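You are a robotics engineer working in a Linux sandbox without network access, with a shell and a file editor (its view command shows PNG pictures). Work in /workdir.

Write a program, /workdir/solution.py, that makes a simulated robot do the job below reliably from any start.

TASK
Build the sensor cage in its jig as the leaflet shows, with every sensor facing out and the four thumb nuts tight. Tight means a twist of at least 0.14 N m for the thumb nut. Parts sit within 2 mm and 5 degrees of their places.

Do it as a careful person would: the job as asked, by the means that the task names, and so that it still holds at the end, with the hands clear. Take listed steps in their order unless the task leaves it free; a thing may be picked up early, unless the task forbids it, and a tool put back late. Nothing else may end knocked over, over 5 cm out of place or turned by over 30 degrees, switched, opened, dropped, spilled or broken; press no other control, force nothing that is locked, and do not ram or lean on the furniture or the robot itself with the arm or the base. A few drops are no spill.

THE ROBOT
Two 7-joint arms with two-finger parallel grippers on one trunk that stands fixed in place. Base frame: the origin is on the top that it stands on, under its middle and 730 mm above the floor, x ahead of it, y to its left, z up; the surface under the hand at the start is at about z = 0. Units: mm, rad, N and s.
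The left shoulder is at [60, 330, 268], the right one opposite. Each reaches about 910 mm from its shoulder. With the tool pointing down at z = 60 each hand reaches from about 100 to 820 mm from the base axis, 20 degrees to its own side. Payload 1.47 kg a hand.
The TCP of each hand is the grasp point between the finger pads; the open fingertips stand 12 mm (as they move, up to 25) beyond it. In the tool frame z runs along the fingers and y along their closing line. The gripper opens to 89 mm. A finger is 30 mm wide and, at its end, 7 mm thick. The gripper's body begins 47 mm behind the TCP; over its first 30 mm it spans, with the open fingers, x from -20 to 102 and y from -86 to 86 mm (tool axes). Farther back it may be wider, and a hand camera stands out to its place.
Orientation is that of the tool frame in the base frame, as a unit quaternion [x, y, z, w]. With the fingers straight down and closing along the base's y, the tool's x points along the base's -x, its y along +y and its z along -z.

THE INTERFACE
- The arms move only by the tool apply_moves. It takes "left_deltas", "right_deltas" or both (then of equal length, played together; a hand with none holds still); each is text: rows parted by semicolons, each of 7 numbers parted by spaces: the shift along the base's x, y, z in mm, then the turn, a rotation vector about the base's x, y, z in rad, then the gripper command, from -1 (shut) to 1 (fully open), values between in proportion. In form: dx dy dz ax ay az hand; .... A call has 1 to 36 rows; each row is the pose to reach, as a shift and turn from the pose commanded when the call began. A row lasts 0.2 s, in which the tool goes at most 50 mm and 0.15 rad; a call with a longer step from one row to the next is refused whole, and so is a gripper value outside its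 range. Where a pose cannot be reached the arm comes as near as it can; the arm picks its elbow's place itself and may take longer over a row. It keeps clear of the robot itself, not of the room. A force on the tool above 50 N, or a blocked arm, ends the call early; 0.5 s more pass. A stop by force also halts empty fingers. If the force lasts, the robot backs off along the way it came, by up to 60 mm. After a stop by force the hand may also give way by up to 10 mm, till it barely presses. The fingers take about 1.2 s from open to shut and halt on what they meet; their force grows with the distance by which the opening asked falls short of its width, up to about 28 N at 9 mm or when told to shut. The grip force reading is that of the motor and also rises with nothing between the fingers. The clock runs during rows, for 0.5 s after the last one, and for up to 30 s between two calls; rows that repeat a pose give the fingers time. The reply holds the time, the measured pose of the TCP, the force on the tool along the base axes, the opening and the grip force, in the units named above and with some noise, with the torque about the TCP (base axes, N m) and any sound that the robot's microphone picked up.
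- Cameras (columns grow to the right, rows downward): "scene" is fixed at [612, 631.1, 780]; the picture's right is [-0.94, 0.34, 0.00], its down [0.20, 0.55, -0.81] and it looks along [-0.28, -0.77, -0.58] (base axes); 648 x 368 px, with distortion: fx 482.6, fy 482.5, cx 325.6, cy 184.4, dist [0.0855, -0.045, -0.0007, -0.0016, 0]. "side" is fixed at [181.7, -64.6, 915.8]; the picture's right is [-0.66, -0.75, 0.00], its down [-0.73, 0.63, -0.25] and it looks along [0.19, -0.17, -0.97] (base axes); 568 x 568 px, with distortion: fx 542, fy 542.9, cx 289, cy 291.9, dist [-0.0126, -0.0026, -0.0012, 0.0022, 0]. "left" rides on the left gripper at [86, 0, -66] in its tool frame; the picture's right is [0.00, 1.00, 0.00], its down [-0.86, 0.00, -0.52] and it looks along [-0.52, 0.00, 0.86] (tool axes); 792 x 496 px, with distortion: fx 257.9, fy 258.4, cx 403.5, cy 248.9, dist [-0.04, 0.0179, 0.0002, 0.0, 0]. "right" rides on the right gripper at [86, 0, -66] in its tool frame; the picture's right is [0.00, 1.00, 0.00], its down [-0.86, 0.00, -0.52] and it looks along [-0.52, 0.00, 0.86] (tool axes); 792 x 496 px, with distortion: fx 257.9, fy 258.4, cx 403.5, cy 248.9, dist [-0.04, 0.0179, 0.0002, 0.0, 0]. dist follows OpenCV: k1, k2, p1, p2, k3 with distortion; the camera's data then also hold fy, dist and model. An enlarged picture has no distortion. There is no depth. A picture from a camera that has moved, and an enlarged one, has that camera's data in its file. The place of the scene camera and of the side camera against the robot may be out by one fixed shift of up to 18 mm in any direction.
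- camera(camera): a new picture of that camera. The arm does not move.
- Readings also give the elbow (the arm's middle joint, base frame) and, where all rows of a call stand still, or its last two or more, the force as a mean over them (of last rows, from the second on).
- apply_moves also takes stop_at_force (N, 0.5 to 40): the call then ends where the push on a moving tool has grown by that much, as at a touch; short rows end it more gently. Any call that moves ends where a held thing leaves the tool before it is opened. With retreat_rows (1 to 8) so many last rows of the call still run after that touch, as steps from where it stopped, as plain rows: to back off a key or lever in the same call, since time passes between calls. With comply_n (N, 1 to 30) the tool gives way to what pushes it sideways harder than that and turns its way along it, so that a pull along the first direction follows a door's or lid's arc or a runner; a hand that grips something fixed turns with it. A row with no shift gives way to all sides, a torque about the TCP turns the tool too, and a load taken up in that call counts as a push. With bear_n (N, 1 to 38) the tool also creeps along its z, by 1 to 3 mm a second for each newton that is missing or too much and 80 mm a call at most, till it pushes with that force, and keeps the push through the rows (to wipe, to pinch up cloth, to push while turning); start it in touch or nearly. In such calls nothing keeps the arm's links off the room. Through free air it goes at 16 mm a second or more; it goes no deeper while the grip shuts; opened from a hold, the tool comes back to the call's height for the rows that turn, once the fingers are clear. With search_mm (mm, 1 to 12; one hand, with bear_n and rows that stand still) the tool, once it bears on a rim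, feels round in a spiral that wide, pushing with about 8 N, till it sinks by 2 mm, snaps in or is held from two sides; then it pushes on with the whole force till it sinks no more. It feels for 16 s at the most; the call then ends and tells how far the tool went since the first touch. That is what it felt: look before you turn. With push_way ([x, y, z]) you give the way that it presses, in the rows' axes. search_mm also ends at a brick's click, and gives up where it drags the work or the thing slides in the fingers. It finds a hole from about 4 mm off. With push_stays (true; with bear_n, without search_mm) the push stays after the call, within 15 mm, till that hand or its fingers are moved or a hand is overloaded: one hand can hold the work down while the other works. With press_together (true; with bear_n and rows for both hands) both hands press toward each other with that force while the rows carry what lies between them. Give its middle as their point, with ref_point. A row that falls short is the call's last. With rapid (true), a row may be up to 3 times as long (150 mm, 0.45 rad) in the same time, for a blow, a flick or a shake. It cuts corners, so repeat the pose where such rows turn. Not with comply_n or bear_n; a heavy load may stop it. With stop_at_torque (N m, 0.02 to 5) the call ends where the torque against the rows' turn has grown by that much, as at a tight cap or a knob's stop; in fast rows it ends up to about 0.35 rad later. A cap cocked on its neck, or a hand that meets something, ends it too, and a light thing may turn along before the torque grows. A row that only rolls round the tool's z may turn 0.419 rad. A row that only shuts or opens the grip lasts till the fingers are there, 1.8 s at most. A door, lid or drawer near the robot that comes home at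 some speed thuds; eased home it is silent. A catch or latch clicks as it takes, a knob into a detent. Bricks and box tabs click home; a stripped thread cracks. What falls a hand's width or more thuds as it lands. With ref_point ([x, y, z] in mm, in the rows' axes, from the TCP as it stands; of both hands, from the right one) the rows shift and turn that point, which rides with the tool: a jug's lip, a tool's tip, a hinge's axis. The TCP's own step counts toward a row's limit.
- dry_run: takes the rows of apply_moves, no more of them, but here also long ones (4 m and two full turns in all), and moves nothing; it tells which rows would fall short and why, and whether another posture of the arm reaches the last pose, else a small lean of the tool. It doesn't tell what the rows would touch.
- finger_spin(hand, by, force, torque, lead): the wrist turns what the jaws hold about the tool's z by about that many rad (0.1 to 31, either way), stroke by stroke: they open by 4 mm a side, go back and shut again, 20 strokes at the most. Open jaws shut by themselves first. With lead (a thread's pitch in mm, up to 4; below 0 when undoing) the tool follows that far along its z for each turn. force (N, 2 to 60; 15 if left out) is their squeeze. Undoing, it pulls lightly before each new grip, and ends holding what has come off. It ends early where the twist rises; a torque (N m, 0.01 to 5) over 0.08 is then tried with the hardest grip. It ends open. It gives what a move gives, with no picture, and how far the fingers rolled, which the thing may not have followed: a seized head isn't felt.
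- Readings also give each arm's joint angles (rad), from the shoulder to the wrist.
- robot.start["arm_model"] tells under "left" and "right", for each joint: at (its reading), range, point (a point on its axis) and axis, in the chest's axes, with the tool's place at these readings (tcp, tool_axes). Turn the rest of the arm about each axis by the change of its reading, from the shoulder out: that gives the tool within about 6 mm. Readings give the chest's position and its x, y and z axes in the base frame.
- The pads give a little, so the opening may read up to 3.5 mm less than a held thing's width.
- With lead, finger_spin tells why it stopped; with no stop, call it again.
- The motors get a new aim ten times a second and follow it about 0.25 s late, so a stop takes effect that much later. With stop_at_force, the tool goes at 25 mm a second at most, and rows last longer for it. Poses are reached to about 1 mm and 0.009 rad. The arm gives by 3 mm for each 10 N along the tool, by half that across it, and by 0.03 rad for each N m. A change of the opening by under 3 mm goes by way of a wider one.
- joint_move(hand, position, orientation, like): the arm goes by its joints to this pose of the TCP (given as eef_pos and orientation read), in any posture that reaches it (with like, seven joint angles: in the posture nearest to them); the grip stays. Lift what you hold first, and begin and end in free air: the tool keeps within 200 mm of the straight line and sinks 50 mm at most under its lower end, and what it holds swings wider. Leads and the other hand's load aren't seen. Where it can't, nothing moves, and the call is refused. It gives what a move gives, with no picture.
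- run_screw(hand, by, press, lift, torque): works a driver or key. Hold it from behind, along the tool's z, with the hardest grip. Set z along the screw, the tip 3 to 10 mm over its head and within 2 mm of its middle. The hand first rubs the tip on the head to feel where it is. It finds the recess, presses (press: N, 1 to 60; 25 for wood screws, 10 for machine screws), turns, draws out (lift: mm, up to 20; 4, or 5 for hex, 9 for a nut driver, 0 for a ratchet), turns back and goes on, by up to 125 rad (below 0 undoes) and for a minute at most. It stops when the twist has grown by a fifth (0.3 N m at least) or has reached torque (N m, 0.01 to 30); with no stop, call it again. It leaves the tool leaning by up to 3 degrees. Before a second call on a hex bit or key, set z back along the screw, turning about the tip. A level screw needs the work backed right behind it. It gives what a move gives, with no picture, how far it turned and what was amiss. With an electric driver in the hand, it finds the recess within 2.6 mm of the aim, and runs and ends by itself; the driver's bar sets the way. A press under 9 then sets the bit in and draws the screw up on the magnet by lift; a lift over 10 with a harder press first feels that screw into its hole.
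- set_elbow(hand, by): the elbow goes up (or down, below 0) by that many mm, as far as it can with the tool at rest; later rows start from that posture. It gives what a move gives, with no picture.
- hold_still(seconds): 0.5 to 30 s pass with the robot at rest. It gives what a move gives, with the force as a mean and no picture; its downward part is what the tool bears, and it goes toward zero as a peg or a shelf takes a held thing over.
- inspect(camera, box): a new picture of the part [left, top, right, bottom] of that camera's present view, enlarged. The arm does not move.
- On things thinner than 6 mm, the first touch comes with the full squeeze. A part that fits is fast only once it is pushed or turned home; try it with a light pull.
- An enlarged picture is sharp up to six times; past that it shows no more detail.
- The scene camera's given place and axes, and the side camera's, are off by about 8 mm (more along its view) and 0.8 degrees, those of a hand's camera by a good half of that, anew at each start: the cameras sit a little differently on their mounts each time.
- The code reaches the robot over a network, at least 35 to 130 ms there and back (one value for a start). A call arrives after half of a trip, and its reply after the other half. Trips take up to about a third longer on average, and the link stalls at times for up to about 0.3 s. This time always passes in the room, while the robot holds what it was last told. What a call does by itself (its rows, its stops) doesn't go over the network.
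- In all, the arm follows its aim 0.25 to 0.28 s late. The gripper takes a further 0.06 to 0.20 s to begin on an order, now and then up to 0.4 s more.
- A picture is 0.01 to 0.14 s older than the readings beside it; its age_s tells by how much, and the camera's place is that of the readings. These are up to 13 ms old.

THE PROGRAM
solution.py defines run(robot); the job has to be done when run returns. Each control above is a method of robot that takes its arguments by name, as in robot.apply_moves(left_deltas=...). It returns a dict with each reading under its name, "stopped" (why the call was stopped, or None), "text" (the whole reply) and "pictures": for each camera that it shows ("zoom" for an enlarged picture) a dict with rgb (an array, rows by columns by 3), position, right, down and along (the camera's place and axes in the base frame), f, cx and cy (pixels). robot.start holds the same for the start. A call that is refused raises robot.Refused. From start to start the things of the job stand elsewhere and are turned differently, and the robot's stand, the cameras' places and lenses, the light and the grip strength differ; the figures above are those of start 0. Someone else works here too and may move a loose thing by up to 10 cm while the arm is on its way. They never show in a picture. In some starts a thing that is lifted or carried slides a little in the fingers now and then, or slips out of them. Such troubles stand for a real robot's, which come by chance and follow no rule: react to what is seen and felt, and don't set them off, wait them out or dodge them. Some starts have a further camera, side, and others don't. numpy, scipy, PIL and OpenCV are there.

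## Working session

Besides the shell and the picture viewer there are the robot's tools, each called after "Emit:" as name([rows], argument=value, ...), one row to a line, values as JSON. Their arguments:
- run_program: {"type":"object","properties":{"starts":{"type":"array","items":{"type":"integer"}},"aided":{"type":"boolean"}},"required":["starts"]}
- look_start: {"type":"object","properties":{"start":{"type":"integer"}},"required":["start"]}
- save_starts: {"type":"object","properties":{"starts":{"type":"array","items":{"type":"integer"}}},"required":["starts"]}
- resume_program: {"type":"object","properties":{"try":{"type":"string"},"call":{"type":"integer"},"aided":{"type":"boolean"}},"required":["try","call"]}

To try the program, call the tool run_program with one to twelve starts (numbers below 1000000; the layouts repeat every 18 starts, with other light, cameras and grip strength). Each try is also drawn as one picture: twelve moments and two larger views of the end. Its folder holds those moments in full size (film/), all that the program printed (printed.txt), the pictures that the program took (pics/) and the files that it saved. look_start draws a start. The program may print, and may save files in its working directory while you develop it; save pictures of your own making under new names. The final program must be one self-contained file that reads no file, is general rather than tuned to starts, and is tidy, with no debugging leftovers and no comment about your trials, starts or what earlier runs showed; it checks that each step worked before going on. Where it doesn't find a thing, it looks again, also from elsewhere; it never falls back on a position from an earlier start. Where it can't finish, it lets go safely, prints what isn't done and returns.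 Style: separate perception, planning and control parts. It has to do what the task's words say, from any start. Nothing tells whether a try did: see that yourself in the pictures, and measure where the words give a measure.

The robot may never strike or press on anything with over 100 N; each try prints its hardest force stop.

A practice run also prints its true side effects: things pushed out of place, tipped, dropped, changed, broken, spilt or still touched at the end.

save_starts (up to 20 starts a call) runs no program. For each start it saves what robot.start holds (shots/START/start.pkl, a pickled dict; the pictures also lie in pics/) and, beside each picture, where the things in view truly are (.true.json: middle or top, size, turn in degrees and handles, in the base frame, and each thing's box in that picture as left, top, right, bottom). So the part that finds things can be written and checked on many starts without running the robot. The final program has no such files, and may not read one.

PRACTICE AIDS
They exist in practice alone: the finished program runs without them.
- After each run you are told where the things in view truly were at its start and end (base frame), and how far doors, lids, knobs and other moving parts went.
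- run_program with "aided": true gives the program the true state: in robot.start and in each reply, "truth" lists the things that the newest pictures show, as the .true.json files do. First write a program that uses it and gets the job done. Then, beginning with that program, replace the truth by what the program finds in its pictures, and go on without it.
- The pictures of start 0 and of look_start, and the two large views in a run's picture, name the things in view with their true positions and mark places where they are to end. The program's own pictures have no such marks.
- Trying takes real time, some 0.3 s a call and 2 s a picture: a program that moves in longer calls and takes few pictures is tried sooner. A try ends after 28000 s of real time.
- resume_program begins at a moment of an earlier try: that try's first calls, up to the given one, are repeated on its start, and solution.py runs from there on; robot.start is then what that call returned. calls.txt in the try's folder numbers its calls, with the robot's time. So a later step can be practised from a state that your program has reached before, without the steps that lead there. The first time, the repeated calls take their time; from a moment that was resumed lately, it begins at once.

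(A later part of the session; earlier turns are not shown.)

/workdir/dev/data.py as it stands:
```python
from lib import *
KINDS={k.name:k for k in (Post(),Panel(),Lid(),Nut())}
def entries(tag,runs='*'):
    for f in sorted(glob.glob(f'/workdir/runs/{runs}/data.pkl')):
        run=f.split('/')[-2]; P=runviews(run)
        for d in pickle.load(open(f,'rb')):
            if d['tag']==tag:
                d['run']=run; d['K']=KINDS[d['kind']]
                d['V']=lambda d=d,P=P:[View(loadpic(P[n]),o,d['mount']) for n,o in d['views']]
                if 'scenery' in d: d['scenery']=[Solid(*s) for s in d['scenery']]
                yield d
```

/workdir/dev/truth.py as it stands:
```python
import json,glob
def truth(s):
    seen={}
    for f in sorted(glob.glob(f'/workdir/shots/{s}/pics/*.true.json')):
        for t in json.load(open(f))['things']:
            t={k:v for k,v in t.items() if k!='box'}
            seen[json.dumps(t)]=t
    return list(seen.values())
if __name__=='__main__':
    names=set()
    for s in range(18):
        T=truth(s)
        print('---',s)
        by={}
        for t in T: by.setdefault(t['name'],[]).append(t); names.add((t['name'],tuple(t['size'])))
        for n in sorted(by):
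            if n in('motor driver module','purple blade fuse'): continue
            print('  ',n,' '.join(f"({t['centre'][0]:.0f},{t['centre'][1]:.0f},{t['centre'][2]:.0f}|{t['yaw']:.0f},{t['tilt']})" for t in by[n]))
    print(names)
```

```bash
cd /workdir/dev; cat src/i_task.py; cat dbg.py; cat x7.py; cat build.sh
```

```text
# ======================================================================================
# The job
# ======================================================================================

FEELERS = ((0, 0), (0, 0.6), (0, -0.6), (1, 0), (-1, 0), (0, 1.2), (0, -1.2),   # offsets in a seat's frame
           (0, 1.8), (0, -1.8), (2, 0), (-2, 0), (0, 2.4), (0, -2.4))


class Builder:
    PATIENCE = 16       # steps that may go by without a part being fitted

    def __init__(self, robot):
        self.robot = robot
        self.hand, self.idle_hand = Hand(robot, 'right'), Hand(robot, 'left')
        self.arm = self.hand.arm
        self.eye, self.space = Eye(robot, self.hand), Space(self.arm)
        self.kinds = [Post(), Panel(), Lid(), Nut()]
        self.homes = {kind: [] for kind in self.kinds}      # where the parts were laid out
        self.loose = {kind: [] for kind in self.kinds}      # where they are believed to be, the next one first
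        self.lost = {kind: [] for kind in self.kinds}       # where one stood before it slipped, and may again
        self.fitted = {kind: {} for kind in self.kinds}     # by the number of the seat
        self.tight, self.mistaken = set(), []
        self.jig, self.spots, self.load = None, [], NO_LOAD
        self.doubt = None                                   # a place where things may not be as believed

    # ---------------------------------------------------------------- what is where

    def free_seats(self, kind):
        return {number: seat for number, seat in enumerate(kind.seats(self.jig)) if number not in self.fitted[kind]}

    def stand_ins(self, kind, part):
        """Rough solids for the known parts, other than this one."""
        return [solid for other_kind in self.kinds for other in (*self.loose[other_kind], *self.fitted[other_kind].values())
                if other_kind is not kind or kind.apart(part, other) for solid in placed(other_kind.stand_in, other)]

    def scenery(self, kind, part):
        solids = placed(JIG_STAND_IN, self.jig, HIDES) + self.stand_ins(kind, part)
        return [solid for solid in solids if np.linalg.norm(solid.centre - kind.middle(part)) < 130] + kind.cover(part)

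    def is_possible(self, kind, part):
        """Whether a loose part can be there: on the near bench, and neither in the jig's plate nor in a fitted part."""
        middle = kind.middle(part)
        return (middle[0] - self.jig[0, 3] < 232 and JIG_STAND_IN[0].distance(apply(inverse(self.jig), middle)) > 3
                and all(kind.apart(part, other) for other in self.fitted[kind].values()))

    def planner(self, kind, part):
        """A planner for this part, among all the others."""
        self.space.things = placed(JIG_STAND_IN, self.jig) + self.stand_ins(kind, part)
        return Planner(self.space, kind, self.free_seats(kind), self.spots)

    # ---------------------------------------------------------------- getting about

    def rise(self):
        clear = self.space.over(self.hand.aim, self.load)
        if clear[2, 3] > self.hand.aim[2, 3] + 4 and not self.hand.move(clear):
            raise Trouble('the hand could not rise')

    def travel(self, target, angles):
        self.rise()
        for route in self.space.routes(self.hand.angles, angles, self.load) if angles is not None else ():
            with contextlib.suppress(self.robot.Refused):
                for waypoint in route:
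                    self.hand.swing(self.arm.forward(waypoint)[0], waypoint)
                return self.hand.swing(target, angles)
        raise Trouble('the arm found no way there')

    @contextlib.contextmanager
    def trying(self, tool):
        """Notes a pose of the tool that leads to trouble, so that later plans avoid it."""
        try:
            yield
        except Dropped:
            raise
        except Trouble:
            self.space.failed.append(tool)
            raise

    def release(self, opening):
        self.hand.open(opening)
        self.load = NO_LOAD
        self.hand.move(drawn_back(self.hand.aim, BACK_OFF))

    def get_ready(self):
        """Parks the left hand in front of its own shoulder, and brings the right one over the work."""
        left, right = self.idle_hand, self.hand
        left.move(pose(left.arm.shoulder * (1, 1, 0) + (290, 0, 330))
                  @ upright(0, 0, 0, -left.arm.bearing(left.pose[:3, 3])) @ pose(rotvec=rotvec_of(left.pose)), 45)
        right.open(4)
        angles = np.r_[self.space.visit([tool_at(self.space.hub + 320 * Z, 0)], right.angles)[1][:6], right.angles[6]]
        right.swing(self.arm.forward(angles)[0], angles)

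    def stand_clear(self):
        """Lets go of anything held on the first thing below, and takes the hand up and away."""
        if self.hand.held_width is not None:
            self.hand.move(raised(self.hand.aim, -self.hand.aim[2, 3]), 4, stop_at_force=4)
            self.release(min(self.hand.held_width + 12, Hand.WIDEST))
        next(self.ring(self.space.hub, 300, [0]), None)

    # ---------------------------------------------------------------- looking round

    def ring(self, centre, height, bearings):
        """Takes the hand over a place, with the camera at each bearing from straight out that it can get to."""
        for bearing in sorted(bearings, key=lambda bearing: bearing * np.sign(self.hand.angles[6])):
            target = tool_at((*centre[:2], height), self.arm.bearing(centre) + bearing)
            with contextlib.suppress(Trouble):
                self.travel(target, self.space.visit([target], self.hand.angles)[1])
                yield bearing

    def look_round(self, centre, height=310, bearings=np.arange(-2.5, 2.6, 1.0)):
        views = [self.eye.wide() for _ in self.ring(centre, height, bearings)]
        if len(views) < 2:
            raise Trouble('the hand could not look round')
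        return views

    def survey(self, views):
        """The bench round the jig as seen from above."""
        top = TopView(views, self.jig[:2, 3] - (380, 340), self.jig[:2, 3] + (250, 380), 2.0)
        self.spots = free_spots(top, self.jig, self.arm.shoulder)
        return top

    def measure_jig(self, near):
        """Finds the exact place of the jig and of the camera on its mount. Gives wide views of the bench."""
        eye, self.space.middle = self.eye, near
        views = self.look_round(self.space.hub)
        seen = sight_jig(views, near, 110)
        if len(seen) < 2:
            raise Trouble('the jig was not seen again')
        wide, sightings = zip(*seen)
        jig, eye.mount, _ = calibrate(wide, sightings[0], np.eye(4), (4, 3, 2, 1.5), sightings)
        outline = apply(jig, list(itertools.product((-56, 56), (-56, 56), (SOCKET_FLOOR, BOLT_TOP))))
        close = []
        for height, bearings in ((260, (-1, 1)), (175, (-2, 0, 2))):
            close += [eye.close(outline) for _ in self.ring(self.arm.outward(jig[:3, 3], 240), height, bearings)]
        jig, eye.mount, support = calibrate(close, jig, eye.mount, (2, 1, 0.6, 0.4))
        if support < 0.55:
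            raise Trouble('the jig could not be measured')
        self.jig, self.space.middle, self.hand.elbow_limit = jig, jig[:3, 3], jig[1, 3] - ELBOW_ROOM - 10
        for view in views:
            view.mount = eye.mount
        return views

    def take_stock(self):
        """Finds the jig, from other places if need be, and then the parts round it."""
        hub = self.space.hub
        for shift, height in (((0, 0), 310), ((-30, -60), 270), ((40, 90), 270), ((0, 0), 240)):
            try:
                centre = self.arm.outward(hub + (*shift, 0), 270)
                seen = sight_jig(self.look_round(centre, height, (-2.1, 0, 2.1)), centre, 280)
                if seen:
                    top = self.survey(self.measure_jig(seen[0][1][:3, 3]))
                    break
            except Trouble as trouble:
                print(f'Looking again: {trouble}.')
        else:
            raise Trouble('the jig was not found')
        for kind in self.kinds:
            guesses = [guess for guess in kind.guesses(top) if gap(guess, self.jig) > 70]
            self.homes[kind] = guesses[:len(self.free_seats(kind))]
            self.loose[kind] = list(self.homes[kind])

    def hunt(self, kind, place):
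        """Looks round a place for the parts of this kind that are not yet fitted, however they lie."""
        self.hand.move(raised(self.hand.aim, max(0.0, 240 - self.hand.aim[2, 3])))
        self.hand.open(4)
        views = self.look_round(self.space.vantage(place), 240)
        top, seats = self.survey(views), self.free_seats(kind).values()
        leads = [*kind.leads(top, self.homes[kind]), *((part, STRAY_SLACK) for part in (*self.loose[kind], *seats))]
        scans = [scan(views, kind.shape, guess, slack, kind.cover(guess)) for guess, slack in leads]
        sightings = [(0.5, part) for part in self.loose[kind]] + [(0.48, part) for part in self.lost[kind]]
        for _, part in distinct([found for found in scans if self.is_possible(kind, found[1])], kind)[:12]:
            support, part = kind.refine(views, part, (2, 1.2), self.scenery(kind, part))
            sightings.append((kind.merit(support, part, top), part))
        sightings = [(merit - 0.12 * sum(not kind.apart(part, other) for other in self.mistaken), part) for merit, part in sightings]
        parts = [part for merit, part in distinct(sightings, kind) if merit > 0.35][:len(seats)]
        self.loose[kind] = sorted(parts, key=lambda part: np.linalg.norm(kind.middle(part)[:2] - place[:2]))

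    def examine(self, kind, guess):
        """Looks closely from two sides. Gives the part's pose and the views."""
        pickup, views = self.planner(kind, guess).easiest(guess, self.hand.angles), []
        if pickup.tool is not None:
            for look, angles in self.space.looks(drawn_back(pickup.tool, BACK_OFF), pickup.angles, kind.look_turn):
                with contextlib.suppress(Trouble), self.trying(look):
                    self.travel(look, angles)
                    views.append(self.eye.close(kind.bounds(guess, max(kind.slack) + 4)))
        support, part = kind.locate(views, guess, self.scenery(kind, guess)) if views else (0, None)
        if support < 0.45:
            self.mistaken.append(guess)
            raise Trouble('it is not where it was expected')
        return kind.oriented(views, part), views

    # ---------------------------------------------------------------- picking

    def approach(self, kind, views, pickup):
        """Brings the open fingers round the part, after a last look. Gives the part's pose."""
        hand, pinch, part, scenery = self.hand, pickup.pinch, pickup.part, self.scenery(kind, pickup.part)
        self.travel(self.space.over(drawn_back(pickup.tool, BACK_OFF)), pickup.angles)
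        hand.set_opening(pinch.opening)
        hand.reach(drawn_back(pickup.tool, BACK_OFF))
        view = self.eye.close(kind.bounds(part, 6))
        support, seen = kind.refine([view], part, (2.5, 1.2, 0.6), scenery)
        if support < 0.3:
            raise Trouble('it is no longer there')
        part = kind.straightened(kind.refine([*views, view], part, (2, 1, 0.6), scenery)[1])
        grasp = part @ inverse(pickup.part) @ pickup.tool
        hand.move(drawn_back(grasp, BACK_OFF - 10))
        hand.move(grasp, 4, stop_at_force=6)
        if np.linalg.norm(hand.pose[:3, 3] - grasp[:3, 3]) > 4:
            if hand.fell_short:
                self.doubt = None
            hand.move(drawn_back(grasp, BACK_OFF))
            raise Trouble('the fingers did not get there')
        if pinch.floor == 0:
            hand.move(raised(hand.aim, -6), 1, stop_at_force=3)
        return part

    def pick(self, kind, views, pickup):
        """Takes up the part; gives its pose in the tool's frame."""
        hand, pinch = self.hand, pickup.pinch
        part = self.approach(kind, views, pickup)
        try:
            hand.grip(pinch.width)
            hold = squeezed(inverse(hand.pose) @ part, pinch)
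            self.load = kind.bounds(hold)
            hand.lift()
        except Trouble:
            self.release(pinch.opening)
            raise
        self.rise()
        return self.in_hand(kind, hold)

    def in_hand(self, kind, hold):
        """The part's pose in the tool's frame, corrected if it has moved in the fingers."""
        part = self.hand.pose @ hold
        view = self.eye.close(np.vstack([kind.bounds(part, 10), kind.bounds(raised(part, -kind.slide))]))
        support, seen = kind.in_fingers(view, hold)
        if support > 0.5 and np.linalg.norm(kind.bounds(seen) - kind.bounds(hold), axis=1).max() > 2.5:
            hold = seen
        self.load = kind.bounds(hold)
        return hold

    # ---------------------------------------------------------------- placing

    def set_down(self, goal):
        self.hand.move(raised(goal, 25), 10, stop_at_force=4)
        self.hand.move(raised(goal, -1), 1.5, stop_at_force=4)

    def enter(self, kind, seat, hold):
        """Feels round for the way into the seat. Gives the goal of the tool as corrected by that, or None."""
        hand, goal = self.hand, seat @ inverse(hold)
        hand.move(raised(goal, self.hand.aim[2, 3] - goal[2, 3]))
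        hand.reach(raised(goal, kind.entry + 20))
        if not hand.move(raised(goal, kind.entry + 4), 2, stop_at_force=5):     # it hangs lower than it was seen to
            goal = raised(goal, hand.pose[2, 3] - goal[2, 3] - kind.entry)
        for offset in FEELERS:
            aim = pose(seat[:3, :2] @ offset) @ goal
            hand.move(raised(aim, kind.entry + 4), 3)
            hand.move(raised(aim, kind.entry - 6), 0.7, stop_at_force=5)
            if hand.pose[2, 3] - goal[2, 3] < kind.entry - kind.way_in:
                return aim
        return None

    def push_home(self, kind, goal, delivery):
        """Takes a part that has entered its seat as far as the hand is to take it. Tells whether it can be let go."""
        hand, short = self.hand, delivery.let_go[2, 3] - delivery.part[2, 3]
        if isinstance(kind, Nut):
            hand.follow([wound(hand.aim, delivery.part, angle) for angle in np.linspace(0, FIRST_TURN, 7)])
            return True
        if short > 1:
            return hand.move(raised(goal, short), 4, stop_at_force=12)
        if kind.entry < 20 or hand.move(raised(goal, 8), 4, stop_at_force=12):
            hand.move(raised(goal, -4), 1, stop_at_force=10)
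        return hand.pose[2, 3] - goal[2, 3] < max(3, kind.entry - 25)

    def insert(self, kind, hold, delivery):
        for _ in range(2):
            hold = self.in_hand(kind, hold)
            self.rise()
            goal = self.enter(kind, delivery.part, hold)
            if goal is not None and self.push_home(kind, goal, delivery):
                return
            self.rise()
        raise Trouble('it does not go in')

    def deliver(self, kind, planner, hold, pinch):
        """Takes the part to a seat or sets it aside; gives its pose there."""
        delivery = planner.delivery(self.hand.pose @ hold, self.hand.pose, pinch, self.hand.angles)
        if delivery.part is None:
            raise Trouble('there is nowhere to take it')
        goal = delivery.let_go @ inverse(hold)
        with self.trying(goal):
            self.travel(self.space.over(goal, self.load), delivery.angles)
            if delivery.seat is None:
                self.set_down(goal)
            else:
                self.insert(kind, hold, delivery)
        return delivery.part

    def carry(self, kind, part, views):
        """Takes a part on towards its seat, or back if that fails. Gives its new pose."""
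        planner = self.planner(kind, part)
        pickup = planner.plan(kind.straightened(part), self.hand.angles)[1]
        if pickup is None:
            self.mistaken.append(part)
            raise Trouble('there is no way to carry it')
        with self.trying(pickup.tool):
            hold = self.pick(kind, views, pickup)
        try:
            part = self.deliver(kind, planner, hold, pickup.pinch)
        except Dropped:
            raise
        except Trouble as trouble:
            print(f'Putting the {kind.name} back: {trouble}.')
            self.travel(self.space.over(pickup.tool, self.load), pickup.angles)
            self.set_down(pickup.tool)
        self.release(pickup.pinch.opening)
        return part

    def tighten(self, kind, seat, way, views):
        """Runs a nut that is `way` mm over its seat down the bolt till the twist is reached."""
        pickup = self.planner(kind, seat).twist(raised(seat, way), self.hand.angles)
        if pickup.tool is None:
            raise Trouble('there is no room to turn it')
        with self.trying(pickup.tool):
            self.approach(kind, views, pickup)
            tight = self.hand.screw(max(way, 0.0))
            self.release(pickup.pinch.opening)
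            if not tight:
                raise Trouble('it does not come tight')

    # ---------------------------------------------------------------- step by step

    def step(self, kind):
        """Looks at the next part: notes it as fitted if it is, and takes it further if not."""
        guess = self.loose[kind].pop(0)
        self.doubt = kind.middle(guess)
        part, views = self.examine(kind, guess)
        seat, place = min(self.free_seats(kind).items(), key=lambda seat: gap(seat[1], part))
        if kind.sits(part, place) and (not isinstance(kind, Nut) or seat in self.tight):
            self.fitted[kind][seat] = part
        elif isinstance(kind, Nut) and kind.sits(part, place, kind.entry + 2):
            self.loose[kind].insert(0, place)
            self.tighten(kind, place, part[2, 3] - place[2, 3], views)
            self.tight.add(seat)
        else:
            self.loose[kind].insert(0, part)
            self.loose[kind][0] = self.carry(kind, part, views)
        self.doubt = None

    def fit_all(self, kind):
        elsewhere = itertools.cycle(apply(self.jig, np.c_[np.vstack([(0, 0), circle(170, sides=5)]), np.zeros(6)]))
        patience = self.PATIENCE
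        while self.free_seats(kind):
            if not patience:
                raise Trouble(f'a {kind.name} could not be fitted')
            done = len(self.fitted[kind])
            try:
                if self.doubt is not None or not self.loose[kind]:
                    place, self.doubt = next(elsewhere) if self.doubt is None else self.doubt, None
                    self.hunt(kind, place)
                else:
                    self.step(kind)
            except Dropped:
                print(f'A {kind.name} slipped out of the fingers.')
                self.load, self.doubt = NO_LOAD, self.hand.pose[:3, 3]
                self.lost[kind] = [self.loose[kind].pop(0)]
            except (Trouble, self.robot.Refused) as trouble:
                print(f'Trouble with a {kind.name}: {trouble}.')
                if self.hand.held_width is not None:
                    self.stand_clear()
            patience = patience - 1 if len(self.fitted[kind]) == done else self.PATIENCE

    def build(self):
        try:
            self.get_ready()
            self.take_stock()
            for kind in self.kinds:
                self.fit_all(kind)
            print('The cage is built and its four thumb nuts are tight.')
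        except (Trouble, self.robot.Refused) as trouble:
            counts = ', '.join(f'{len(kind.seats(np.eye(4))) - len(self.fitted[kind])} x {kind.name}' for kind in self.kinds)
            print(f'Not finished: {trouble}. Still to be fitted: {counts}.')
        with contextlib.suppress(Trouble, self.robot.Refused):
            self.stand_clear()


def run(robot):
    Builder(robot).build()


# ---------------------------------------------------------------- dev only
import time as _time, pickle as _pickle, sys as _sys, traceback as _tb
np.set_printoptions(precision=2, suppress=True, linewidth=220)
_LOG = []
_N = [0]; _LIMIT = 2000
def _log(*a):
    _LOG.append(' '.join(str(x) for x in a))
    with open('log.txt', 'a') as f: f.write(_LOG[-1] + '\n')
def _p(T):
    return f'{T[:3,3]} yaw {math.degrees(yaw_of(T)):.1f} up {np.degrees(T[:2,2]*np.sign(T[2,2]))}'
def _who():
    return '>'.join(f.name for f in _tb.extract_stack()[:-2] if f.name in _NAMES)
_NAMES = {n for n in dir(Builder) if not n.startswith('__')} - {'build', 'fit_all', 'step', 'carry', 'trying'}
class _Spy:
    def __init__(s, robot): s._r = robot; s.start = robot.start; s.Refused = robot.Refused
    def __getattr__(s, name):
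        def call(**kw):
            opts = {k: v for k, v in kw.items() if not k.endswith('deltas') and k not in ('hand', 'camera', 'orientation', 'like', 'position')}
            try: r = getattr(s._r, name)(**kw)
            except s._r.Refused as e:
                _log('--', name, 'REFUSED', _who(), e, np.array(kw.get('position', 0)), np.array(kw.get('like', 0))); raise
            _N[0] += 1
            if _N[0] > _LIMIT: raise RuntimeError('limit')
            if name == 'dry_run': _log(_N[0], name, r['text'][:200]); return r
            if name in ('camera', 'inspect'):
                for p in r['pictures'].values(): p['n'] = _N[0]
                _log(_N[0], name, _who()); return r
            f = r.get('right_mean force', r['right_contact_force'])
            head = r['text'].split('time:')[0].strip().replace('\n', ' ')[:400]
            if name == 'finger_spin': head = ' | '.join(l for l in r['text'].split('\n') if not l.startswith(('left', 'right_', 'chest', 'time')))[:500]
            extra = [l for l in r['text'].split('\n') if 'sound' in l.lower() or 'heard' in l.lower()]
            _log(_N[0], f"{r['time']:.0f}s", name[:5], _who(), opts or '', np.array(r['right_eef_pos']), 'F', np.array(f), 'T', np.array(r['right_ft_torque']),
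                 'w', r['right_width'], r['right_grasp_force'], 'el', int(r['right_elbow'][1]), np.array(r['right_joint angles']) if name == 'joint_move' else '', r['stopped'] or '', head, *extra)
            return r
        return call
_View = View.__init__
def _vi(s, picture, *a): _View(s, picture, *a); s.n = picture.get('n', 0); s.opening = a[0]
View.__init__ = _vi
def _overlay(view, shape, T, scenery):
    im = view.rgb[:, :, ::-1].astype(np.float32); im = (255 * (im / 255) ** 0.7).astype(np.uint8).copy()
    m = EdgeMatch(view, shape, T, view.camera, 0.6, scenery)
    if len(m.points):
        for a, w, k in zip(view.project(apply(T, m.points)), m.weights, np.abs(m.misfit(T, view.camera))):
            cv2.circle(im, tuple(np.round(a).astype(int)), 2, (0, 255, 0) if w > .1 and k < .3 else (0, 0, 255), -1)
    return im
_K = [0]; _DATA = []
def _pic(views, shape, T, scenery):
    _K[0] += 1
    cv2.imwrite(f'fit{_K[0]:03d}.jpg', np.hstack([_overlay(v, shape, T, scenery)[:496] for v in views[-3:]]), [cv2.IMWRITE_JPEG_QUALITY, 80])
    return _K[0]
def _diff(A, B, kind): return kind.middle(B) - kind.middle(A), np.degrees(rotvec_of(B @ inverse(A)))
def _keep(tag, **d):
    _DATA.append(dict(tag=tag, n=_N[0], **d)); _pickle.dump(_DATA, open('data.pkl', 'wb'))
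def _ser(scenery): return [(s.lower, s.upper, s.tone) for s in scenery]
_locate = Kind.locate
def locate(s, views, guess, scenery):
    sup, T = _locate(s, views, guess, scenery)
    _log('   LOCATE', _pic(views, s.shape, T, scenery), s.name, [v.n for v in views], s.middle(T), f'yaw {math.degrees(yaw_of(T)):.1f} z', T[:3, 2], 'moved', *_diff(guess, T, s), f'sup {sup:.2f}')
    _keep('locate', kind=s.name, views=[(v.n, v.opening) for v in views], guess=guess, scenery=_ser(scenery), result=T, support=sup, mount=views[0].mount)
    return sup, T
Kind.locate = locate
_refine = Kind.refine
def refine(s, views, guess, reaches, scenery):
    sup, T = _refine(s, views, guess, reaches, scenery)
    if _who().endswith('approach'): _log('   FIT', _pic(views, s.shape, T, scenery) if len(views) > 1 else '', [v.n for v in views], 'moved', *_diff(guess, T, s), f'sup {sup:.2f}')
    if _who().endswith('hunt'): _log('   SIGHT', s.middle(T).round(), 'z', T[:3, 2], f'sup {sup:.2f}')
    return sup, T
Kind.refine = refine
_fit = fit; _LAST = []
def fit(views, shape, guess, spread, reaches, scenery=(), frame=None):
    r = _fit(views, shape, guess, spread, reaches, scenery, frame)
    _LAST[:] = _LAST[-2:] + [(r, views)]
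    return r
_if = Kind.in_fingers
def in_fingers(s, view, hold):
    sup, h = _if(s, view, hold)
    far = np.linalg.norm(s.bounds(h) - s.bounds(hold), axis=1).max()
    _log('   HOLD', _pic([view], s.shape, view.tool @ h, ()), 'moved', *_diff(hold, h, s), f'sup {sup:.2f} far {far:.1f}', 'USED' * int(sup > 0.5 and far > 2.5))
    _keep('hold', kind=s.name, views=[(view.n, view.opening)], hold=hold, mount=view.mount)
    return sup, h
Kind.in_fingers = in_fingers
_hunt = Builder.hunt
def hunt(s, kind, place):
    t = _time.time(); loose = list(s.loose[kind]); _hunt(s, kind, place)
    _log('   HUNTED', kind.name, place, [(kind.middle(p).round(), p[:3, 2].round(1)) for p in s.loose[kind]], f'{_time.time()-t:.0f}s')
    if _LAST: _keep('hunt', kind=kind.name, place=place, views=[(v.n, v.opening) for v in _LAST[-1][1]], loose=loose, homes=s.homes[kind], fitted=dict(s.fitted[kind]), jig=s.jig, mount=s.eye.mount)
Builder.hunt = hunt
_step = Builder.step
def step(s, kind):
    _log('=== STEP', kind.name, 'fitted', list(s.fitted[kind])); _step(s, kind)
Builder.step = step
_cal = calibrate
def calibrate(views, *a):
    J, M, sup = _cal(views, *a)
    _log('   CAL', len(views), _p(J), 'mount', M[:3, 3], np.degrees(rotvec_of(M)), f'sup {sup:.2f}')
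    _pickle.dump((J, M), open('cal.pkl', 'wb'))
    return J, M, sup
_se = sensor_evidence
def sensor_evidence(views, panel):
    e = _se(views, panel); _log('   SENSOR', round(float(e), 3)); return e
_plan = Planner.plan
def plan(s, part, start, limit=math.inf, stops=2):
    t = _time.time(); c, p = _plan(s, part, start, limit, stops)
    if stops == 2: _log('   PLAN', round(float(c), 2), *([round(float(p.cost), 2), _p(p.tool), 'w', p.pinch.width, p.pinch.point, p.angles] if p else []), f'{_time.time()-t:.0f}s')
    return c, p
Planner.plan = plan
_del = Planner.delivery
def delivery(s, part, tool, pinch, start, *a):
    d = _del(s, part, tool, pinch, start, *a)
    if not a and d.part is not None: _log('   DELIVER', round(float(d.cost), 2), 'seat', d.seat, d.part[:3, 3], 'z', d.part[:3, 2], 'tool', _p(d.let_go @ inverse(part) @ tool), d.angles, 'off', *_diff(d.part, d.let_go, s.kind))
    return d
Planner.delivery = delivery
_Trouble = Trouble.__init__
def _ti(s, *a): _Trouble(s, *a); _log('   TROUBLE', _who(), *a)
Trouble.__init__ = _ti
_run = run
def run(robot):
    t = _time.time()
    try: _run(_Spy(robot))
    except Exception:
        _log(_tb.format_exc()); print(_tb.format_exc()[-400:])
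    print('real', round(_time.time() - t), 's; cpu', round(_time.process_time()), 'troubles', sum('TROUBLE' in l for l in _LOG))
def _x(robot):
    b = Builder(robot); b.get_ready(); h = b.hand
    b.jig = upright(236, -350); b.space.middle = b.jig[:3, 3]
    b.space.things = placed(JIG_STAND_IN, b.jig)
    R = robot._r; h.open(29); nut = b.kinds[3]; data = []
    for at in ((31, -238), (110, -215)):
        part = upright(*at, 0)
        for twin in nut.twins(part)[::2]:
            for g in grasps(nut, twin):
                pre = b.space.over(drawn_back(g.tool, BACK_OFF))
                c, q = b.space.visit([pre, g.tool], h.angles, 1)
                risk = b.space.risk(g.tool, 29)
                if q is None or c + risk + g.cost > 16: continue
                try: b.travel(pre, q)
                except Trouble as e: continue
                path = [between(h.aim, drawn_back(g.tool, 50), (k + 1) / 8) for k in range(8)] + [drawn_back(g.tool, d) for d in (40, 30, 20, 10, 0)] + [raised(g.tool, d) for d in (10, 20, 40, 60, 80)]
                r = R.dry_run(**h.rows(path))
                _log('DRY', at, round(c, 1), round(float(risk), 1), _p(g.tool), q, r['text'][:330].replace('\n', ' | '))
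                data.append((g.tool, h.aim, h.angles, path, r['text'])); _pickle.dump(data, open('dry.pkl', 'wb'))
    print(*[l[:420] for l in _LOG if 'DRY' in l][:4], sep='\n')
_run = _x
#!/bin/bash
# usage: build.sh [extra files]
cd /workdir/dev; cat src/[a-z]_*.py "$@" > /workdir/solution.py; python -m py_compile /workdir/solution.py
```

```bash
cd /workdir/dev; grep -rhn "mean force" ../runs/022_start146/log.txt | head -3; ls ../runs | tail -30; ls ../runs/022_start146 | grep -v fit; cat fake.py | head -60; cat t22.py
```

```text
018_start120
018_start121
019_start126
019_start129
019_start130
019_start131
019_start134
019_start135
019_start136
019_start137
019_start138
019_start139
019_start141
019_start143
020_start13
021_start139
022_start144
022_start145
022_start146
022_start147
022_start148
022_start150
022_start152
022_start154
022_start155
022_start156
022_start157
022_start175
023_start157
024_start13
cal.pkl
calls.txt
data.pkl
film
film.png
log.txt
pics
printed.txt
solution.py
# offline check of planning over all layouts, from the true places
from lib import *
class R:
    Refused=RuntimeError
def builder(s):
    R.start=pickle.load(open(f'/workdir/shots/{s}/start.pkl','rb'))
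    b=Builder(R); b.jig=upright(*JIGS[s]); b.space.middle=b.jig[:3,3]
    T=truth(s)
    for k in b.kinds:
        h={'corner post':38,'sensor panel':35,'slip ring panel':17,'thumb nut':6}[k.name]
        b.loose[k]=[upright(t['centre'][0],t['centre'][1],t['centre'][2]-h,math.radians(t['yaw'])) for t in T if t['name']==k.name]
    b.spots=[(0,tuple(b.jig[:3,3]+(140,0,0)))]
    b.hand.angles=np.array([0,-.5,0,2.6,0,1,0])
    return b
if __name__=='__main__':
  for s in map(int,sys.argv[1:]):
    b=builder(s); t0=time.time(); out=[]
    for k in b.kinds:
        out.append('|')
        while b.loose[k]:
            part=b.loose[k].pop(0); P=b.planner(k,part)
            c,p=P.plan(part,b.hand.angles)
            if p is None: out.append(f'FAIL{part[:2,3]}'); continue
            d=P.delivery(p.part,p.tool,p.pinch,p.angles)
            e=P.easiest(part,b.hand.angles)
            n=len(b.space.looks(drawn_back(e.tool,BACK_OFF),e.angles,k.look_turn))
            a0,a1=p.angles,d.angles; load=k.bounds(inverse(p.tool)@p.part)
            up=b.space.visit([b.space.over(p.tool,load)],a0)[1]
            h=len(next(b.space.routes(up if up is not None else a0,a1,load)))
            if d.seat is None: b.loose[k].insert(0,d.part)
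            else: b.fitted[k][d.seat]=d.part
            out.append(f"{c:.1f}{'F'*int(a0[4]>2)}{'f'*int(a1[4]>2)}{'L'*round(tilt_of(p.tool)/.27)}{'h'*h}{'!'*(2-n)}{'S'*(d.seat is None)}{'j'*int(min(a0[1],a1[1])<-1.15)}")
            b.hand.angles=a1
    print(s,*out,f'{time.time()-t0:.0f}s',flush=True)
from data import *
import collections
out=collections.defaultdict(list)
for d in entries('hold',sys.argv[1]):
    view=d['V']()[0]; K=d['K']; hold=d['hold']; s,h=K.in_fingers(view,hold)
    far=np.linalg.norm(K.bounds(h)-K.bounds(hold),axis=1).max(); out[K.name].append((far,s))
    if far>2.0: print(d['run'][-3:],d['n'],K.name,f'{s:.2f} far {far:.1f}',K.middle(h)-K.middle(hold),np.degrees(rotvec_of(h@inverse(hold))).round(1),flush=True)
for k,v in out.items(): v=np.array(v); print(k,len(v),np.percentile(v[:,0],[50,90]),np.percentile(v[:,1],[5,50]))
```

```bash
cd /workdir/dev; grep -l "mean" ../runs/0*/printed.txt ../runs/0*/calls.txt 2>/dev/null | head; grep -rh "mean" ../runs/00[2-9]*/printed.txt | head -5 | cut -c1-300; cat lg tr
```

```text
../runs/002_start4/printed.txt
left_mean force: [-0.34, 0.49, 0.07]
right_mean force: [-0.13, 0.01, 0.07]
['stopped', 'text', 'time', 'left_eef_pos', 'left_orientation', 'left_contact_force', 'left_mean force', 'left_ft_torque', 'left_width', 'left_grasp_force', 'left_joint angles', 'left_elbow', 'right_eef_pos', 'right_orientation', 'right_contact_force', 'right_mean force', 'right_ft_torque', 'right_w
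left_mean force: [-0.03, 0.19, -0.06]
right_mean force: [0.93, 0.09, 0.12]
#!/bin/bash
# usage: lg run_dir from to [extra exclude]
awk -v a=$2 -v b=$3 '/^[0-9]/{n=$1} n>=a&&n<=b' /workdir/runs/$1/log.txt | grep -v " inspect \| camera ${4:+\|$4}" | sed -E 's/ +/ /g; s/\[ /[/g; s/ \]/]/g; s/; the commanded pose.*//; s/\(right hand\): the force on the tool changed by as much as was asked/F/; s/\{.stop_at_force.: ([0-9.]+)\}/sf\1/; s/>go_to>travel//' | cut -c1-${W:-200}
#!/bin/bash
# usage: tr run before after : summary lines round troubles
grep "TROUBLE\|HUNTED\|PLAN\|LOCATE\|DELIVER\|STEP\|USED\|REFUSED\|finge " /workdir/runs/$1/log.txt | sed -E 's/ +/ /g; s/array//g; s/\[ /[/g; s/ \]/]/g; s/\{.by.*0.8\}//' | grep -B${2:-2} -A${3:-4} TROUBLE | cut -c1-${W:-190}
```

```bash
cd /workdir/dev; export OMP_NUM_THREADS=1; ./build.sh; (timeout 500 python t22.py '022_start14*' 2>&1 | tail -20) & timeout 500 python fake.py 13 4; wait; grep -h "pick " ../runs/022_start146/log.txt | sed -E 's/ +/ /g' | grep "15" | cut -c1-160 | head -20
```

```text
13 | 3.3L 3.4L 4.9L 4.7L | 2.2 3.8L 7.3L 10.8LL | 4.6Lhh | 2.5 9.0LLhh 3.2 5.4L 52s
4 | 1.5 1.4 1.6 1.9h | 1.1 1.8 3.2 6.5 | 4.6L | 4.2 4.3 2.7 8.5LL 27s
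144 44 corner post 0.85 far 11.8 [-0.22 -0.11 11.7 ] [ 0.3 -0.1 -0. ]
144 46 corner post 0.90 far 12.1 [-0.26 -0.09 12.06] [0. 0. 0.]
144 51 corner post 0.89 far 12.0 [-0.22 -0.02 12.  ] [-0.  -0.1  0. ]
145 73 corner post 0.83 far 4.3 [-2.68  0.23  0.81] [-0.2 -2.2 -0. ]
146 275 slip ring panel 0.52 far 26.5 [-0.29  0.07  0.49] [-0.4 21.4  0.4]
146 339 slip ring panel 0.59 far 4.1 [-1.    0.04  2.08] [-0.1  2.1  0.1]
corner post 43 [0.3  0.95] [0.83 0.94]
sensor panel 40 [0.31 0.41] [0.83 0.95]
slip ring panel 14 [0.7  3.17] [0.56 0.72]
thumb nut 40 [0.43 0.68] [0.88 0.94]
41 84s apply pick [436.3 29.4 79.3] F [ 0.08 -0.18 -0.08] T [0.01 0.03 0. ] w 15.4 27.8 el -214 
42 86s apply pick {'stop_at_force': 15} [436.6 29.9 98.9] F [-0.8 -0.5 -0.3] T [-0.01 -0.01 0.02] w 15.4 28.1 el -222 
71 149s apply pick {'stop_at_force': 15} [384.3 31.2 98.9] F [-0.7 -0.8 -0.2] T [-0.01 0. -0.01] w 14.7 28.2 el -246 
100 206s apply pick {'stop_at_force': 15} [438.1 77.6 99.2] F [0.1 0.5 0.2] T [ 0.02 -0.01 0.04] w 14.8 27.8 el -207 
128 262s apply pick [386.4 79.3 79.1] F [0.27 0.22 0.15] T [ 0.01 -0.02 0. ] w 14.7 28.3 el -207 
129 264s apply pick {'stop_at_force': 15} [385.8 79.8 97.9] F [ 0.1 0.3 -1.1] T [0.01 0.03 0.04] w 14.7 27.7 el -213 
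158 320s apply pick [ 390.9 -391.1 87. ] F [0.66 0.01 0.05] T [-0.04 -0.06 0.04] w 2.2 24.5 el -321 
159 322s apply pick {'stop_at_force': 15} [ 391.5 -391.3 107.8] F [0.4 0.1 0.5] T [-0.02 -0.03 -0.02] w 2.2 24.0 el -313 
188 376s apply pick {'stop_at_force': 15} [ 357.5 -379.2 103.4] F [ 0.6 0. -0.9] T [ 0.01 -0.02 0. ] w 1.6 24.0 el -275 
215 433s apply pick [ 321.6 -369.2 83.5] F [ 0.17 -0.22 0.08] T [ 0.01 -0.08 0.04] w 2.1 23.8 el -274 
216 434s apply pick {'stop_at_force': 15} [ 320.9 -368.9 103.5] F [ 0.2 -0.3 -0.2] T [-0.04 -0.01 0. ] w 1.6 24.2 el -259 
244 489s apply pick {'stop_at_force': 15} [ 285.4 -360.6 101.8] F [ 0.9 -0.2 0.1] T [ 0.01 -0.01 -0.01] w 1.5 24.0 el -297 
272 546s apply pick {'stop_at_force': 15} [ 188.1 -356. 57.9] F [-0.1 0.4 -0.2] T [-0.03 -0.01 0.01] w 22.2 27.7 el -310 
359 713s apply pick {'stop_at_force': 15} [ 198. -355.4 58.1] F [ 0. 1. -0.4] T [ 0.02 -0.01 -0.01] w 21.9 28.1 el -323 
386 774s apply pick [ 468.3 -101.9 28.9] F [-0.21 0.03 0.15] T [-0.03 0.03 0. ] w 19.4 27.5 el -259 
387 776s apply pick {'stop_at_force': 15} [ 468.3 -101.8 48.5] F [ 0. -0.2 -0.7] T [ 0.03 -0.01 -0.03] w 19.4 28.2 el -266 
475 1132s apply pick [ 474.4 -277.2 28.8] F [ 0.15 0.12 -0.05] T [-0.02 0.02 -0.01] w 19.2 27.4 el -325 
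476 1134s apply pick {'stop_at_force': 15} [ 475. -277.5 48.3] F [-0.5 0.4 0.5] T [0.02 0. 0. ] w 19.2 27.6 el -329 
566 1511s apply pick [445. -29.4 27.4] F [-0.07 -0.13 0.13] T [-0.04 -0.01 0.01] w 18.9 28.6 el -220 
567 1513s apply pick {'stop_at_force': 15} [445.4 -29.1 47.8] F [-0.2 -0.3 -0.6] T [0. 0.02 0.03] w 18.9 28.2 el -232 
```

```bash
cd /workdir/dev; python - <<'E'
from lib import *
for s in (0,1,2):
    for t in truth(s):
        if t['name']=='sensor panel': print(t)
E
./tr 022_start155 2 4 | tail -60; cat t19.py; cat x6.py | head -40
```

```text
{'name': 'sensor panel', 'centre': [432.0, -389.0, 41.0], 'size': [79.0, 7.0, 70.0], 'yaw': -103.0, 'tilt': 2, 'foot_top_z': [6.0, 76.0]}
{'name': 'sensor panel', 'centre': [468.0, -397.0, 41.0], 'size': [79.0, 7.0, 70.0], 'yaw': -103.0, 'tilt': 2, 'foot_top_z': [6.0, 76.0]}
{'name': 'sensor panel', 'centre': [503.0, -405.0, 41.0], 'size': [79.0, 7.0, 70.0], 'yaw': -103.0, 'tilt': 2, 'foot_top_z': [6.0, 76.0]}
{'name': 'sensor panel', 'centre': [538.0, -413.0, 41.0], 'size': [79.0, 7.0, 70.0], 'yaw': -103.0, 'tilt': 2, 'foot_top_z': [6.0, 76.0]}
{'name': 'sensor panel', 'centre': [268.0, -352.0, 41.0], 'size': [79.0, 7.0, 70.0], 'yaw': -102.0, 'tilt': 2, 'foot_top_z': [6.0, 76.0]}
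{'name': 'sensor panel', 'centre': [303.0, -359.0, 41.0], 'size': [79.0, 7.0, 70.0], 'yaw': -102.0, 'tilt': 2, 'foot_top_z': [6.0, 76.0]}
{'name': 'sensor panel', 'centre': [338.0, -367.0, 41.0], 'size': [79.0, 7.0, 70.0], 'yaw': -102.0, 'tilt': 2, 'foot_top_z': [6.0, 76.0]}
{'name': 'sensor panel', 'centre': [373.0, -374.0, 41.0], 'size': [79.0, 7.0, 70.0], 'yaw': -102.0, 'tilt': 2, 'foot_top_z': [6.0, 76.0]}
{'name': 'sensor panel', 'centre': [286.0, -360.0, 41.0], 'size': [79.0, 7.0, 70.0], 'yaw': -105.0, 'tilt': 2, 'foot_top_z': [6.0, 76.0]}
{'name': 'sensor panel', 'centre': [321.0, -369.0, 41.0], 'size': [79.0, 7.0, 70.0], 'yaw': -105.0, 'tilt': 2, 'foot_top_z': [6.0, 76.0]}
{'name': 'sensor panel', 'centre': [356.0, -378.0, 41.0], 'size': [79.0, 7.0, 70.0], 'yaw': -105.0, 'tilt': 2, 'foot_top_z': [6.0, 76.0]}
{'name': 'sensor panel', 'centre': [390.0, -388.0, 41.0], 'size': [79.0, 7.0, 70.0], 'yaw': -105.0, 'tilt': 2, 'foot_top_z': [6.0, 76.0]}
 LOCATE 26 sensor panel [175, 179] [355.96 -504.2 40.84] yaw 93.6 z [-0.01 -0. 1.] moved [0.23 0.81 -0.16] [0.09 -0.52 -0.44] sup 0.63
 PLAN 3.75 1.43 [355.96 -504.2 83.26] yaw 93.6 up [-0. -0.] w 2.0 [0. 0. 61.5] [-0.64 -0.35 0.11 2.58 0.05 0.91 -2.2] 1s
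 TROUBLE pick>rise it slipped out of the fingers
 HUNTED sensor panel [356.7 -504.5 206.2] [(([319., -507., 42.]), ([-0., 0., 1.])), (([423., -500., 11.]), ([0.9, 0. , -0.4])), (([283., -508., 37.]), ([-0., -0., 1.]))] 314s
=== STEP sensor panel fitted [3]
 LOCATE 28 sensor panel [203, 206] [318.72 -506.5 41.29] yaw 93.3 z [-0.03 -0. 1.] moved [0.11 0.09 -0.54] [1.34 0.85 -0.12] sup 0.76
 PLAN 3.4 1.1 [318.72 -506.5 83.7] yaw 93.3 up [-0. -0.] w 2.0 [0. 0. 61.5] [-0.62 -0.46 0.02 2.67 0.01 0.93 -2.24] 1s
--
 PLAN 6.95 1.57 [278.33 -509.03 81.24] yaw 93.4 up [-4.08 -0.25] w 2.0 [0. 0. 61.5] [-0.86 -0.66 0.13 2.81 0.16 0.95 -2.48] 1s
 DELIVER 5.39 seat 1 [241.78 -300.13 15.5] z [0. 0. 1.] tool [241.78 -298.85 93.22] yaw 89.8 up [0. 1.] [0. -1.14 0.15 2.88 0.12 1.4 -1.52] off [0. -0. -0.] [-0. -0. -0.]
 TROUBLE deliver>insert>enter the hand did not get through
=== STEP sensor panel fitted [3, 0, 2]
 LOCATE 43 sensor panel [289, 292] [267.79 -503.26 37.18] yaw 92.0 z [-0.27 -0.04 0.96] moved [-13.53 5.13 -1.75] [1.38 -11.74 -1.77] sup 0.16
 TROUBLE examine it is not where it was expected
 HUNTED sensor panel [281.32 -508.38 38.93] [(([249., -506., 5.]), ([1. , 0.1, 0.]))] 200s
=== STEP sensor panel fitted [3, 0, 2]
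 LOCATE 44 sensor panel [308, 311] [249.25 -505.74 6.02] yaw 93.1 z [1. 0.05 -0.01] moved [0.73 -0.12 0.57] [0.81 1.99 -0.29] sup 0.68
 PLAN 19.7 8.26 [260.67 -505.22 24.67] yaw 3.2 up [16.92 0.62] w 78.6 [0. 0. 56.] [-0.98 -0.42 0.41 2.58 -0.02 1.2 -0.67] 62s
--
 DELIVER 10.98 seat 1 [241.78 -300.13 15.5] z [0. 0. 1.] tool [255.72 -300.12 111.91] yaw -180.0 up [54.08 -0.02] [-0.84 0.4 0.95 2.18 -0.05 1.94 -2.83] off [0. 0. 48.99] [0. 0. -0.]
 HOLD 47 moved [-1.21 -0.03 -0.66] [-0.02 -0.84 0.04] sup 0.72 far 1.8 USED
 TROUBLE deliver>insert>enter the hand did not get through
=== STEP sensor panel fitted [3, 0, 2]
 LOCATE 49 sensor panel [339, 341] [248.91 -506.89 6.16] yaw -87.1 z [1. 0.05 0.03] moved [-0.34 -1.15 0.14] [-0.45 -2.27 -0.19] sup 0.54
 PLAN 21.74 15.16 [270.43 -505.7 26.22] yaw -177.3 up [41.04 2.28] w 78.6 [0. 0. 56.] [0.87 0.39 -1.32 2.17 -0.06 1.56 2.54] 107s
 DELIVER 6.62 seat 1 [241.78 -300.13 15.5] z [0. 0. 1.] tool [256.98 -300.17 118.16] yaw -0.2 up [38.48 -0.12] [0.23 -0.22 -0.15 2.43 0.04 1.66 0.09] off [-0. 0. 45.] [-0. 0. -0.]
 TROUBLE deliver>insert>enter the hand did not get through
-- joint_move REFUSED travel it found no way there; nothing moved [270.43 -505.7 169.1] [0.87 0.39 -1.32 2.17 -0.06 1.56 2.54]
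 TROUBLE travel the arm found no way there
 HUNTED sensor panel [249.25 -505.74 6.02] [(([413., -273., 10.]), ([0.4, -0.9, -0.2]))] 181s
=== STEP sensor panel fitted [3, 0, 2]
 LOCATE 53 sensor panel [382, 384] [412.18 -273.36 10.83] yaw 27.4 z [0.43 -0.87 -0.22] moved [-0.68 -0.29 0.41] [0.98 1.34 0.79] sup 0.66
 PLAN 55.27 7.22 [403.78 -254.65 26.34] yaw -62.6 up [3.83 1.99] w 78.6 [0. 0. 56.] [0.02 -0.25 0.2 2.47 0.04 0.99 1.28] 69s
 TROUBLE pick>approach the fingers met something
 HUNTED sensor panel [412.86 -273.08 10.42] [(([412., -273., 10.]), ([0.4, -0.9, -0.3]))] 241s
=== STEP sensor panel fitted [3, 0, 2]
 LOCATE 55 sensor panel [406, 408] [412.25 -273.77 11.01] yaw 27.4 z [0.43 -0.87 -0.23] moved [0.34 -0.47 0.55] [-2.29 0.32 0.58] sup 0.67
 PLAN 56.85 8.87 [413.96 -277.2 27.3] yaw 26.4 up [5.83 -11.75] w 70.0 [0. 0. 35.] [0.3 -0.22 -0.28 2.44 0.17 1.02 -0.54] 81s
--
 LOCATE 59 sensor panel [427, 429] [419.53 -376.23 2.1] yaw -134.4 z [-0.71 0.7 -0.] moved [-0.24 0.03 1.1] [-0.56 0.56 0.59] sup 0.51
 PLAN 53.82 6.5 [419.53 -376.23 19.03] yaw 45.6 up [-0. 0.] w 70.0 [0. 0. 35.] [-0.2 -0.28 0.07 2.52 0.03 0.9 -0.94] 81s
 TROUBLE pick the fingers did not shut on it
 HUNTED sensor panel [419.78 -376.26 1.] [(([427., -378., 0.]), ([0.7, -0.7, -0.]))] 353s
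=== STEP sensor panel fitted [3, 0, 2]
 LOCATE 61 sensor panel [454, 456] [427.11 -377.72 0.77] yaw 44.3 z [0.7 -0.72 0.01] moved [-0.07 0.07 0.59] [-0.77 0.18 -0.12] sup 0.73
 PLAN 55.09 6.75 [412.61 -362.53 15.62] yaw -45.7 up [0.66 0.64] w 78.6 [0. 0. 56.] [-0.25 -0.3 0.17 2.53 0.05 0.92 0.67] 126s
 TROUBLE pick the fingers did not shut on it
 HUNTED sensor panel [427.18 -377.79 0.18] [(([428., -378., 0.]), ([0.7, -0.7, 0.]))] 158s
=== STEP sensor panel fitted [3, 0, 2]
 LOCATE 63 sensor panel [481, 484] [427.96 -377.46 1.09] yaw 45.5 z [0.71 -0.7 0.] moved [0.29 0.28 0.73] [-0.19 0.27 -0.12] sup 0.71
 PLAN 55.21 6.69 [443.04 -392.07 15.98] yaw 135.5 up [0.45 0.46] w 78.6 [0. 0. 56.] [-0.05 -0.19 -0.11 2.43 -0.04 0.91 -2.49] 77s
 TROUBLE pick the fingers did not shut on it
 HUNTED sensor panel [427.67 -377.74 0.36] [(([427., -380., 0.]), ([0.7, -0.7, -0.]))] 147s
=== STEP sensor panel fitted [3, 0, 2]
 LOCATE 65 sensor panel [509, 511] [426.89 -380.02 1.99] yaw 44.7 z [0.7 -0.71 0.01] moved [-0.42 0.04 1.57] [-1.24 0.18 -0.07] sup 0.56
 PLAN 59.06 10.37 [420.82 -385.84 22.43] yaw -135.4 up [11.8 12.15] w 70.0 [0. 0. 35.] [-0.08 -0.09 0.08 2.3 -0.23 1.15 2.48] 85s
 TROUBLE pick the fingers did not shut on it
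 TROUBLE a sensor panel could not be fitted
from fake import *
s=int(sys.argv[1])
b=builder(s); post,panel,lid,nut=b.kinds
for n,seat in enumerate(post.seats(b.jig)): b.fitted[post][n]=seat
b.loose[post]=[]; b.loose[panel]=[]
b.spots=[(0,tuple(b.jig[:3,3]+(140,-20,0))),(0.5,tuple(b.jig[:3,3]+(20,150,0)))]
seats=panel.seats(b.jig)
rng=np.random.default_rng(s)
for free in range(4):
  for up in (Y,-Y):
    b.fitted[panel]={n:seat for n,seat in enumerate(seats) if n!=free}
    part=panel.stance(up,b.jig[:3,3]+(135,60,0),rng.uniform(0,6.28)); part=raised(part,-panel.foot(part))
    out=[]; t0=time.time()
    for _ in range(4):
        P=b.planner(panel,part); c,p=P.plan(part,b.hand.angles)
        if p is None: out.append('FAIL'); break
        d=P.delivery(p.part,p.tool,p.pinch,p.angles)
        out.append(f'{c:.1f} w{p.pinch.width} lean {lean_of(p.tool):.2f}->{lean_of(d.let_go@inverse(p.part)@p.tool):.2f} seat {d.seat} off {d.let_go[2,3]-d.part[2,3]:.0f}')
        if d.seat is not None: break
        part=d.part
    print(s,free,up[1],out,f'{time.time()-t0:.0f}s',flush=True)
b.fitted[panel]=dict(enumerate(seats)); b.loose[lid]=[]; b.fitted[lid][0]=lid.seats(b.jig)[0]
b.loose[nut]=[]
ns=nut.seats(b.jig)
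for n,seat in enumerate(ns):
    b.fitted[nut]={k:v for k,v in enumerate(ns) if k!=n}
    p=b.planner(nut,seat).twist(raised(seat,4.6),b.hand.angles); print(seat[:2,3],round(p.cost,1),p.angles)
def _x(robot):
    b = Builder(robot); b.get_ready(); h = b.hand
    b.jig = upright(236, -350); b.space.middle = b.jig[:3, 3]
    b.space.things = placed(JIG_STAND_IN, b.jig)
    R = robot._r
    def dry(poses):
        r = R.dry_run(**h.rows(poses)); _log('DRY', {k: v for k, v in r.items() if k not in ('text', 'pictures')} if 0 else '', r['text'][:700].replace('\n', ' | '))
    h.open(29)
    for side in (1.6, -1.6):
        T = tool_at((192, -306, 190), b.arm.bearing((192, -306)) + side)
        c, q = b.space.visit([T], h.angles, -1); _log('side', side, c, q)
        try:
            b.travel(T, q)
        except Trouble: continue
        h.move(raised(T, -62)); _log('q', h.angles)
        for sign in (1, -1):
            dry([h.aim @ upright(0, 0, 0, sign * 0.15 * k) for k in range(1, 25)])
        for sign in (1, -1):
            base = h.aim
            for k in range(1, 12):
                r = R.apply_moves(**h.rows([base @ upright(0, 0, 0, sign * 0.3 * k)] * 2)); want = base @ upright(0, 0, 0, sign * 0.3 * k)
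                h.note(r, want); err = np.linalg.norm(rotvec_of(inverse(want) @ h.pose))
                _log('roll', sign * 0.3 * k, h.angles, 'el', r['right_elbow'], 'err', round(err, 3), h.pose[:3, 3], r['stopped'])
                if err > 0.06:
                    _log([k for k in r if not k.startswith(('left', 'right'))], [l for l in r['text'].split('\n') if not l.startswith(('left_', 'right_', 'chest', 'time'))]); h.aim = h.pose; break
            h.move(base)
        for by in (-5, -15, 20):
            r = R.set_elbow(hand='right', by=by); h.note(r, h.aim)
            _log('elbow', by, r['right_elbow'], h.angles, h.pose[:3, 3], r['time'], [l for l in r['text'].split('\n') if not l.startswith(('left_', 'right_', 'chest', 'time'))])
    b.rise()
    T = tool_at((300, -150, 190), 0.6); b.space.middle = np.array((336., -150, 0))
    b.travel(T, b.space.visit([T], h.angles, 1)[1])
    for by in (-2, -5, -15, 10, 30, -5):
        r = R.set_elbow(hand='right', by=by); h.note(r, h.aim)
        _log('elbow', by, r['right_elbow'], h.angles, h.pose[:3, 3], r['time'], [l for l in r['text'].split('\n') if not l.startswith(('left_', 'right_', 'chest', 'time'))])
_run = _x
```

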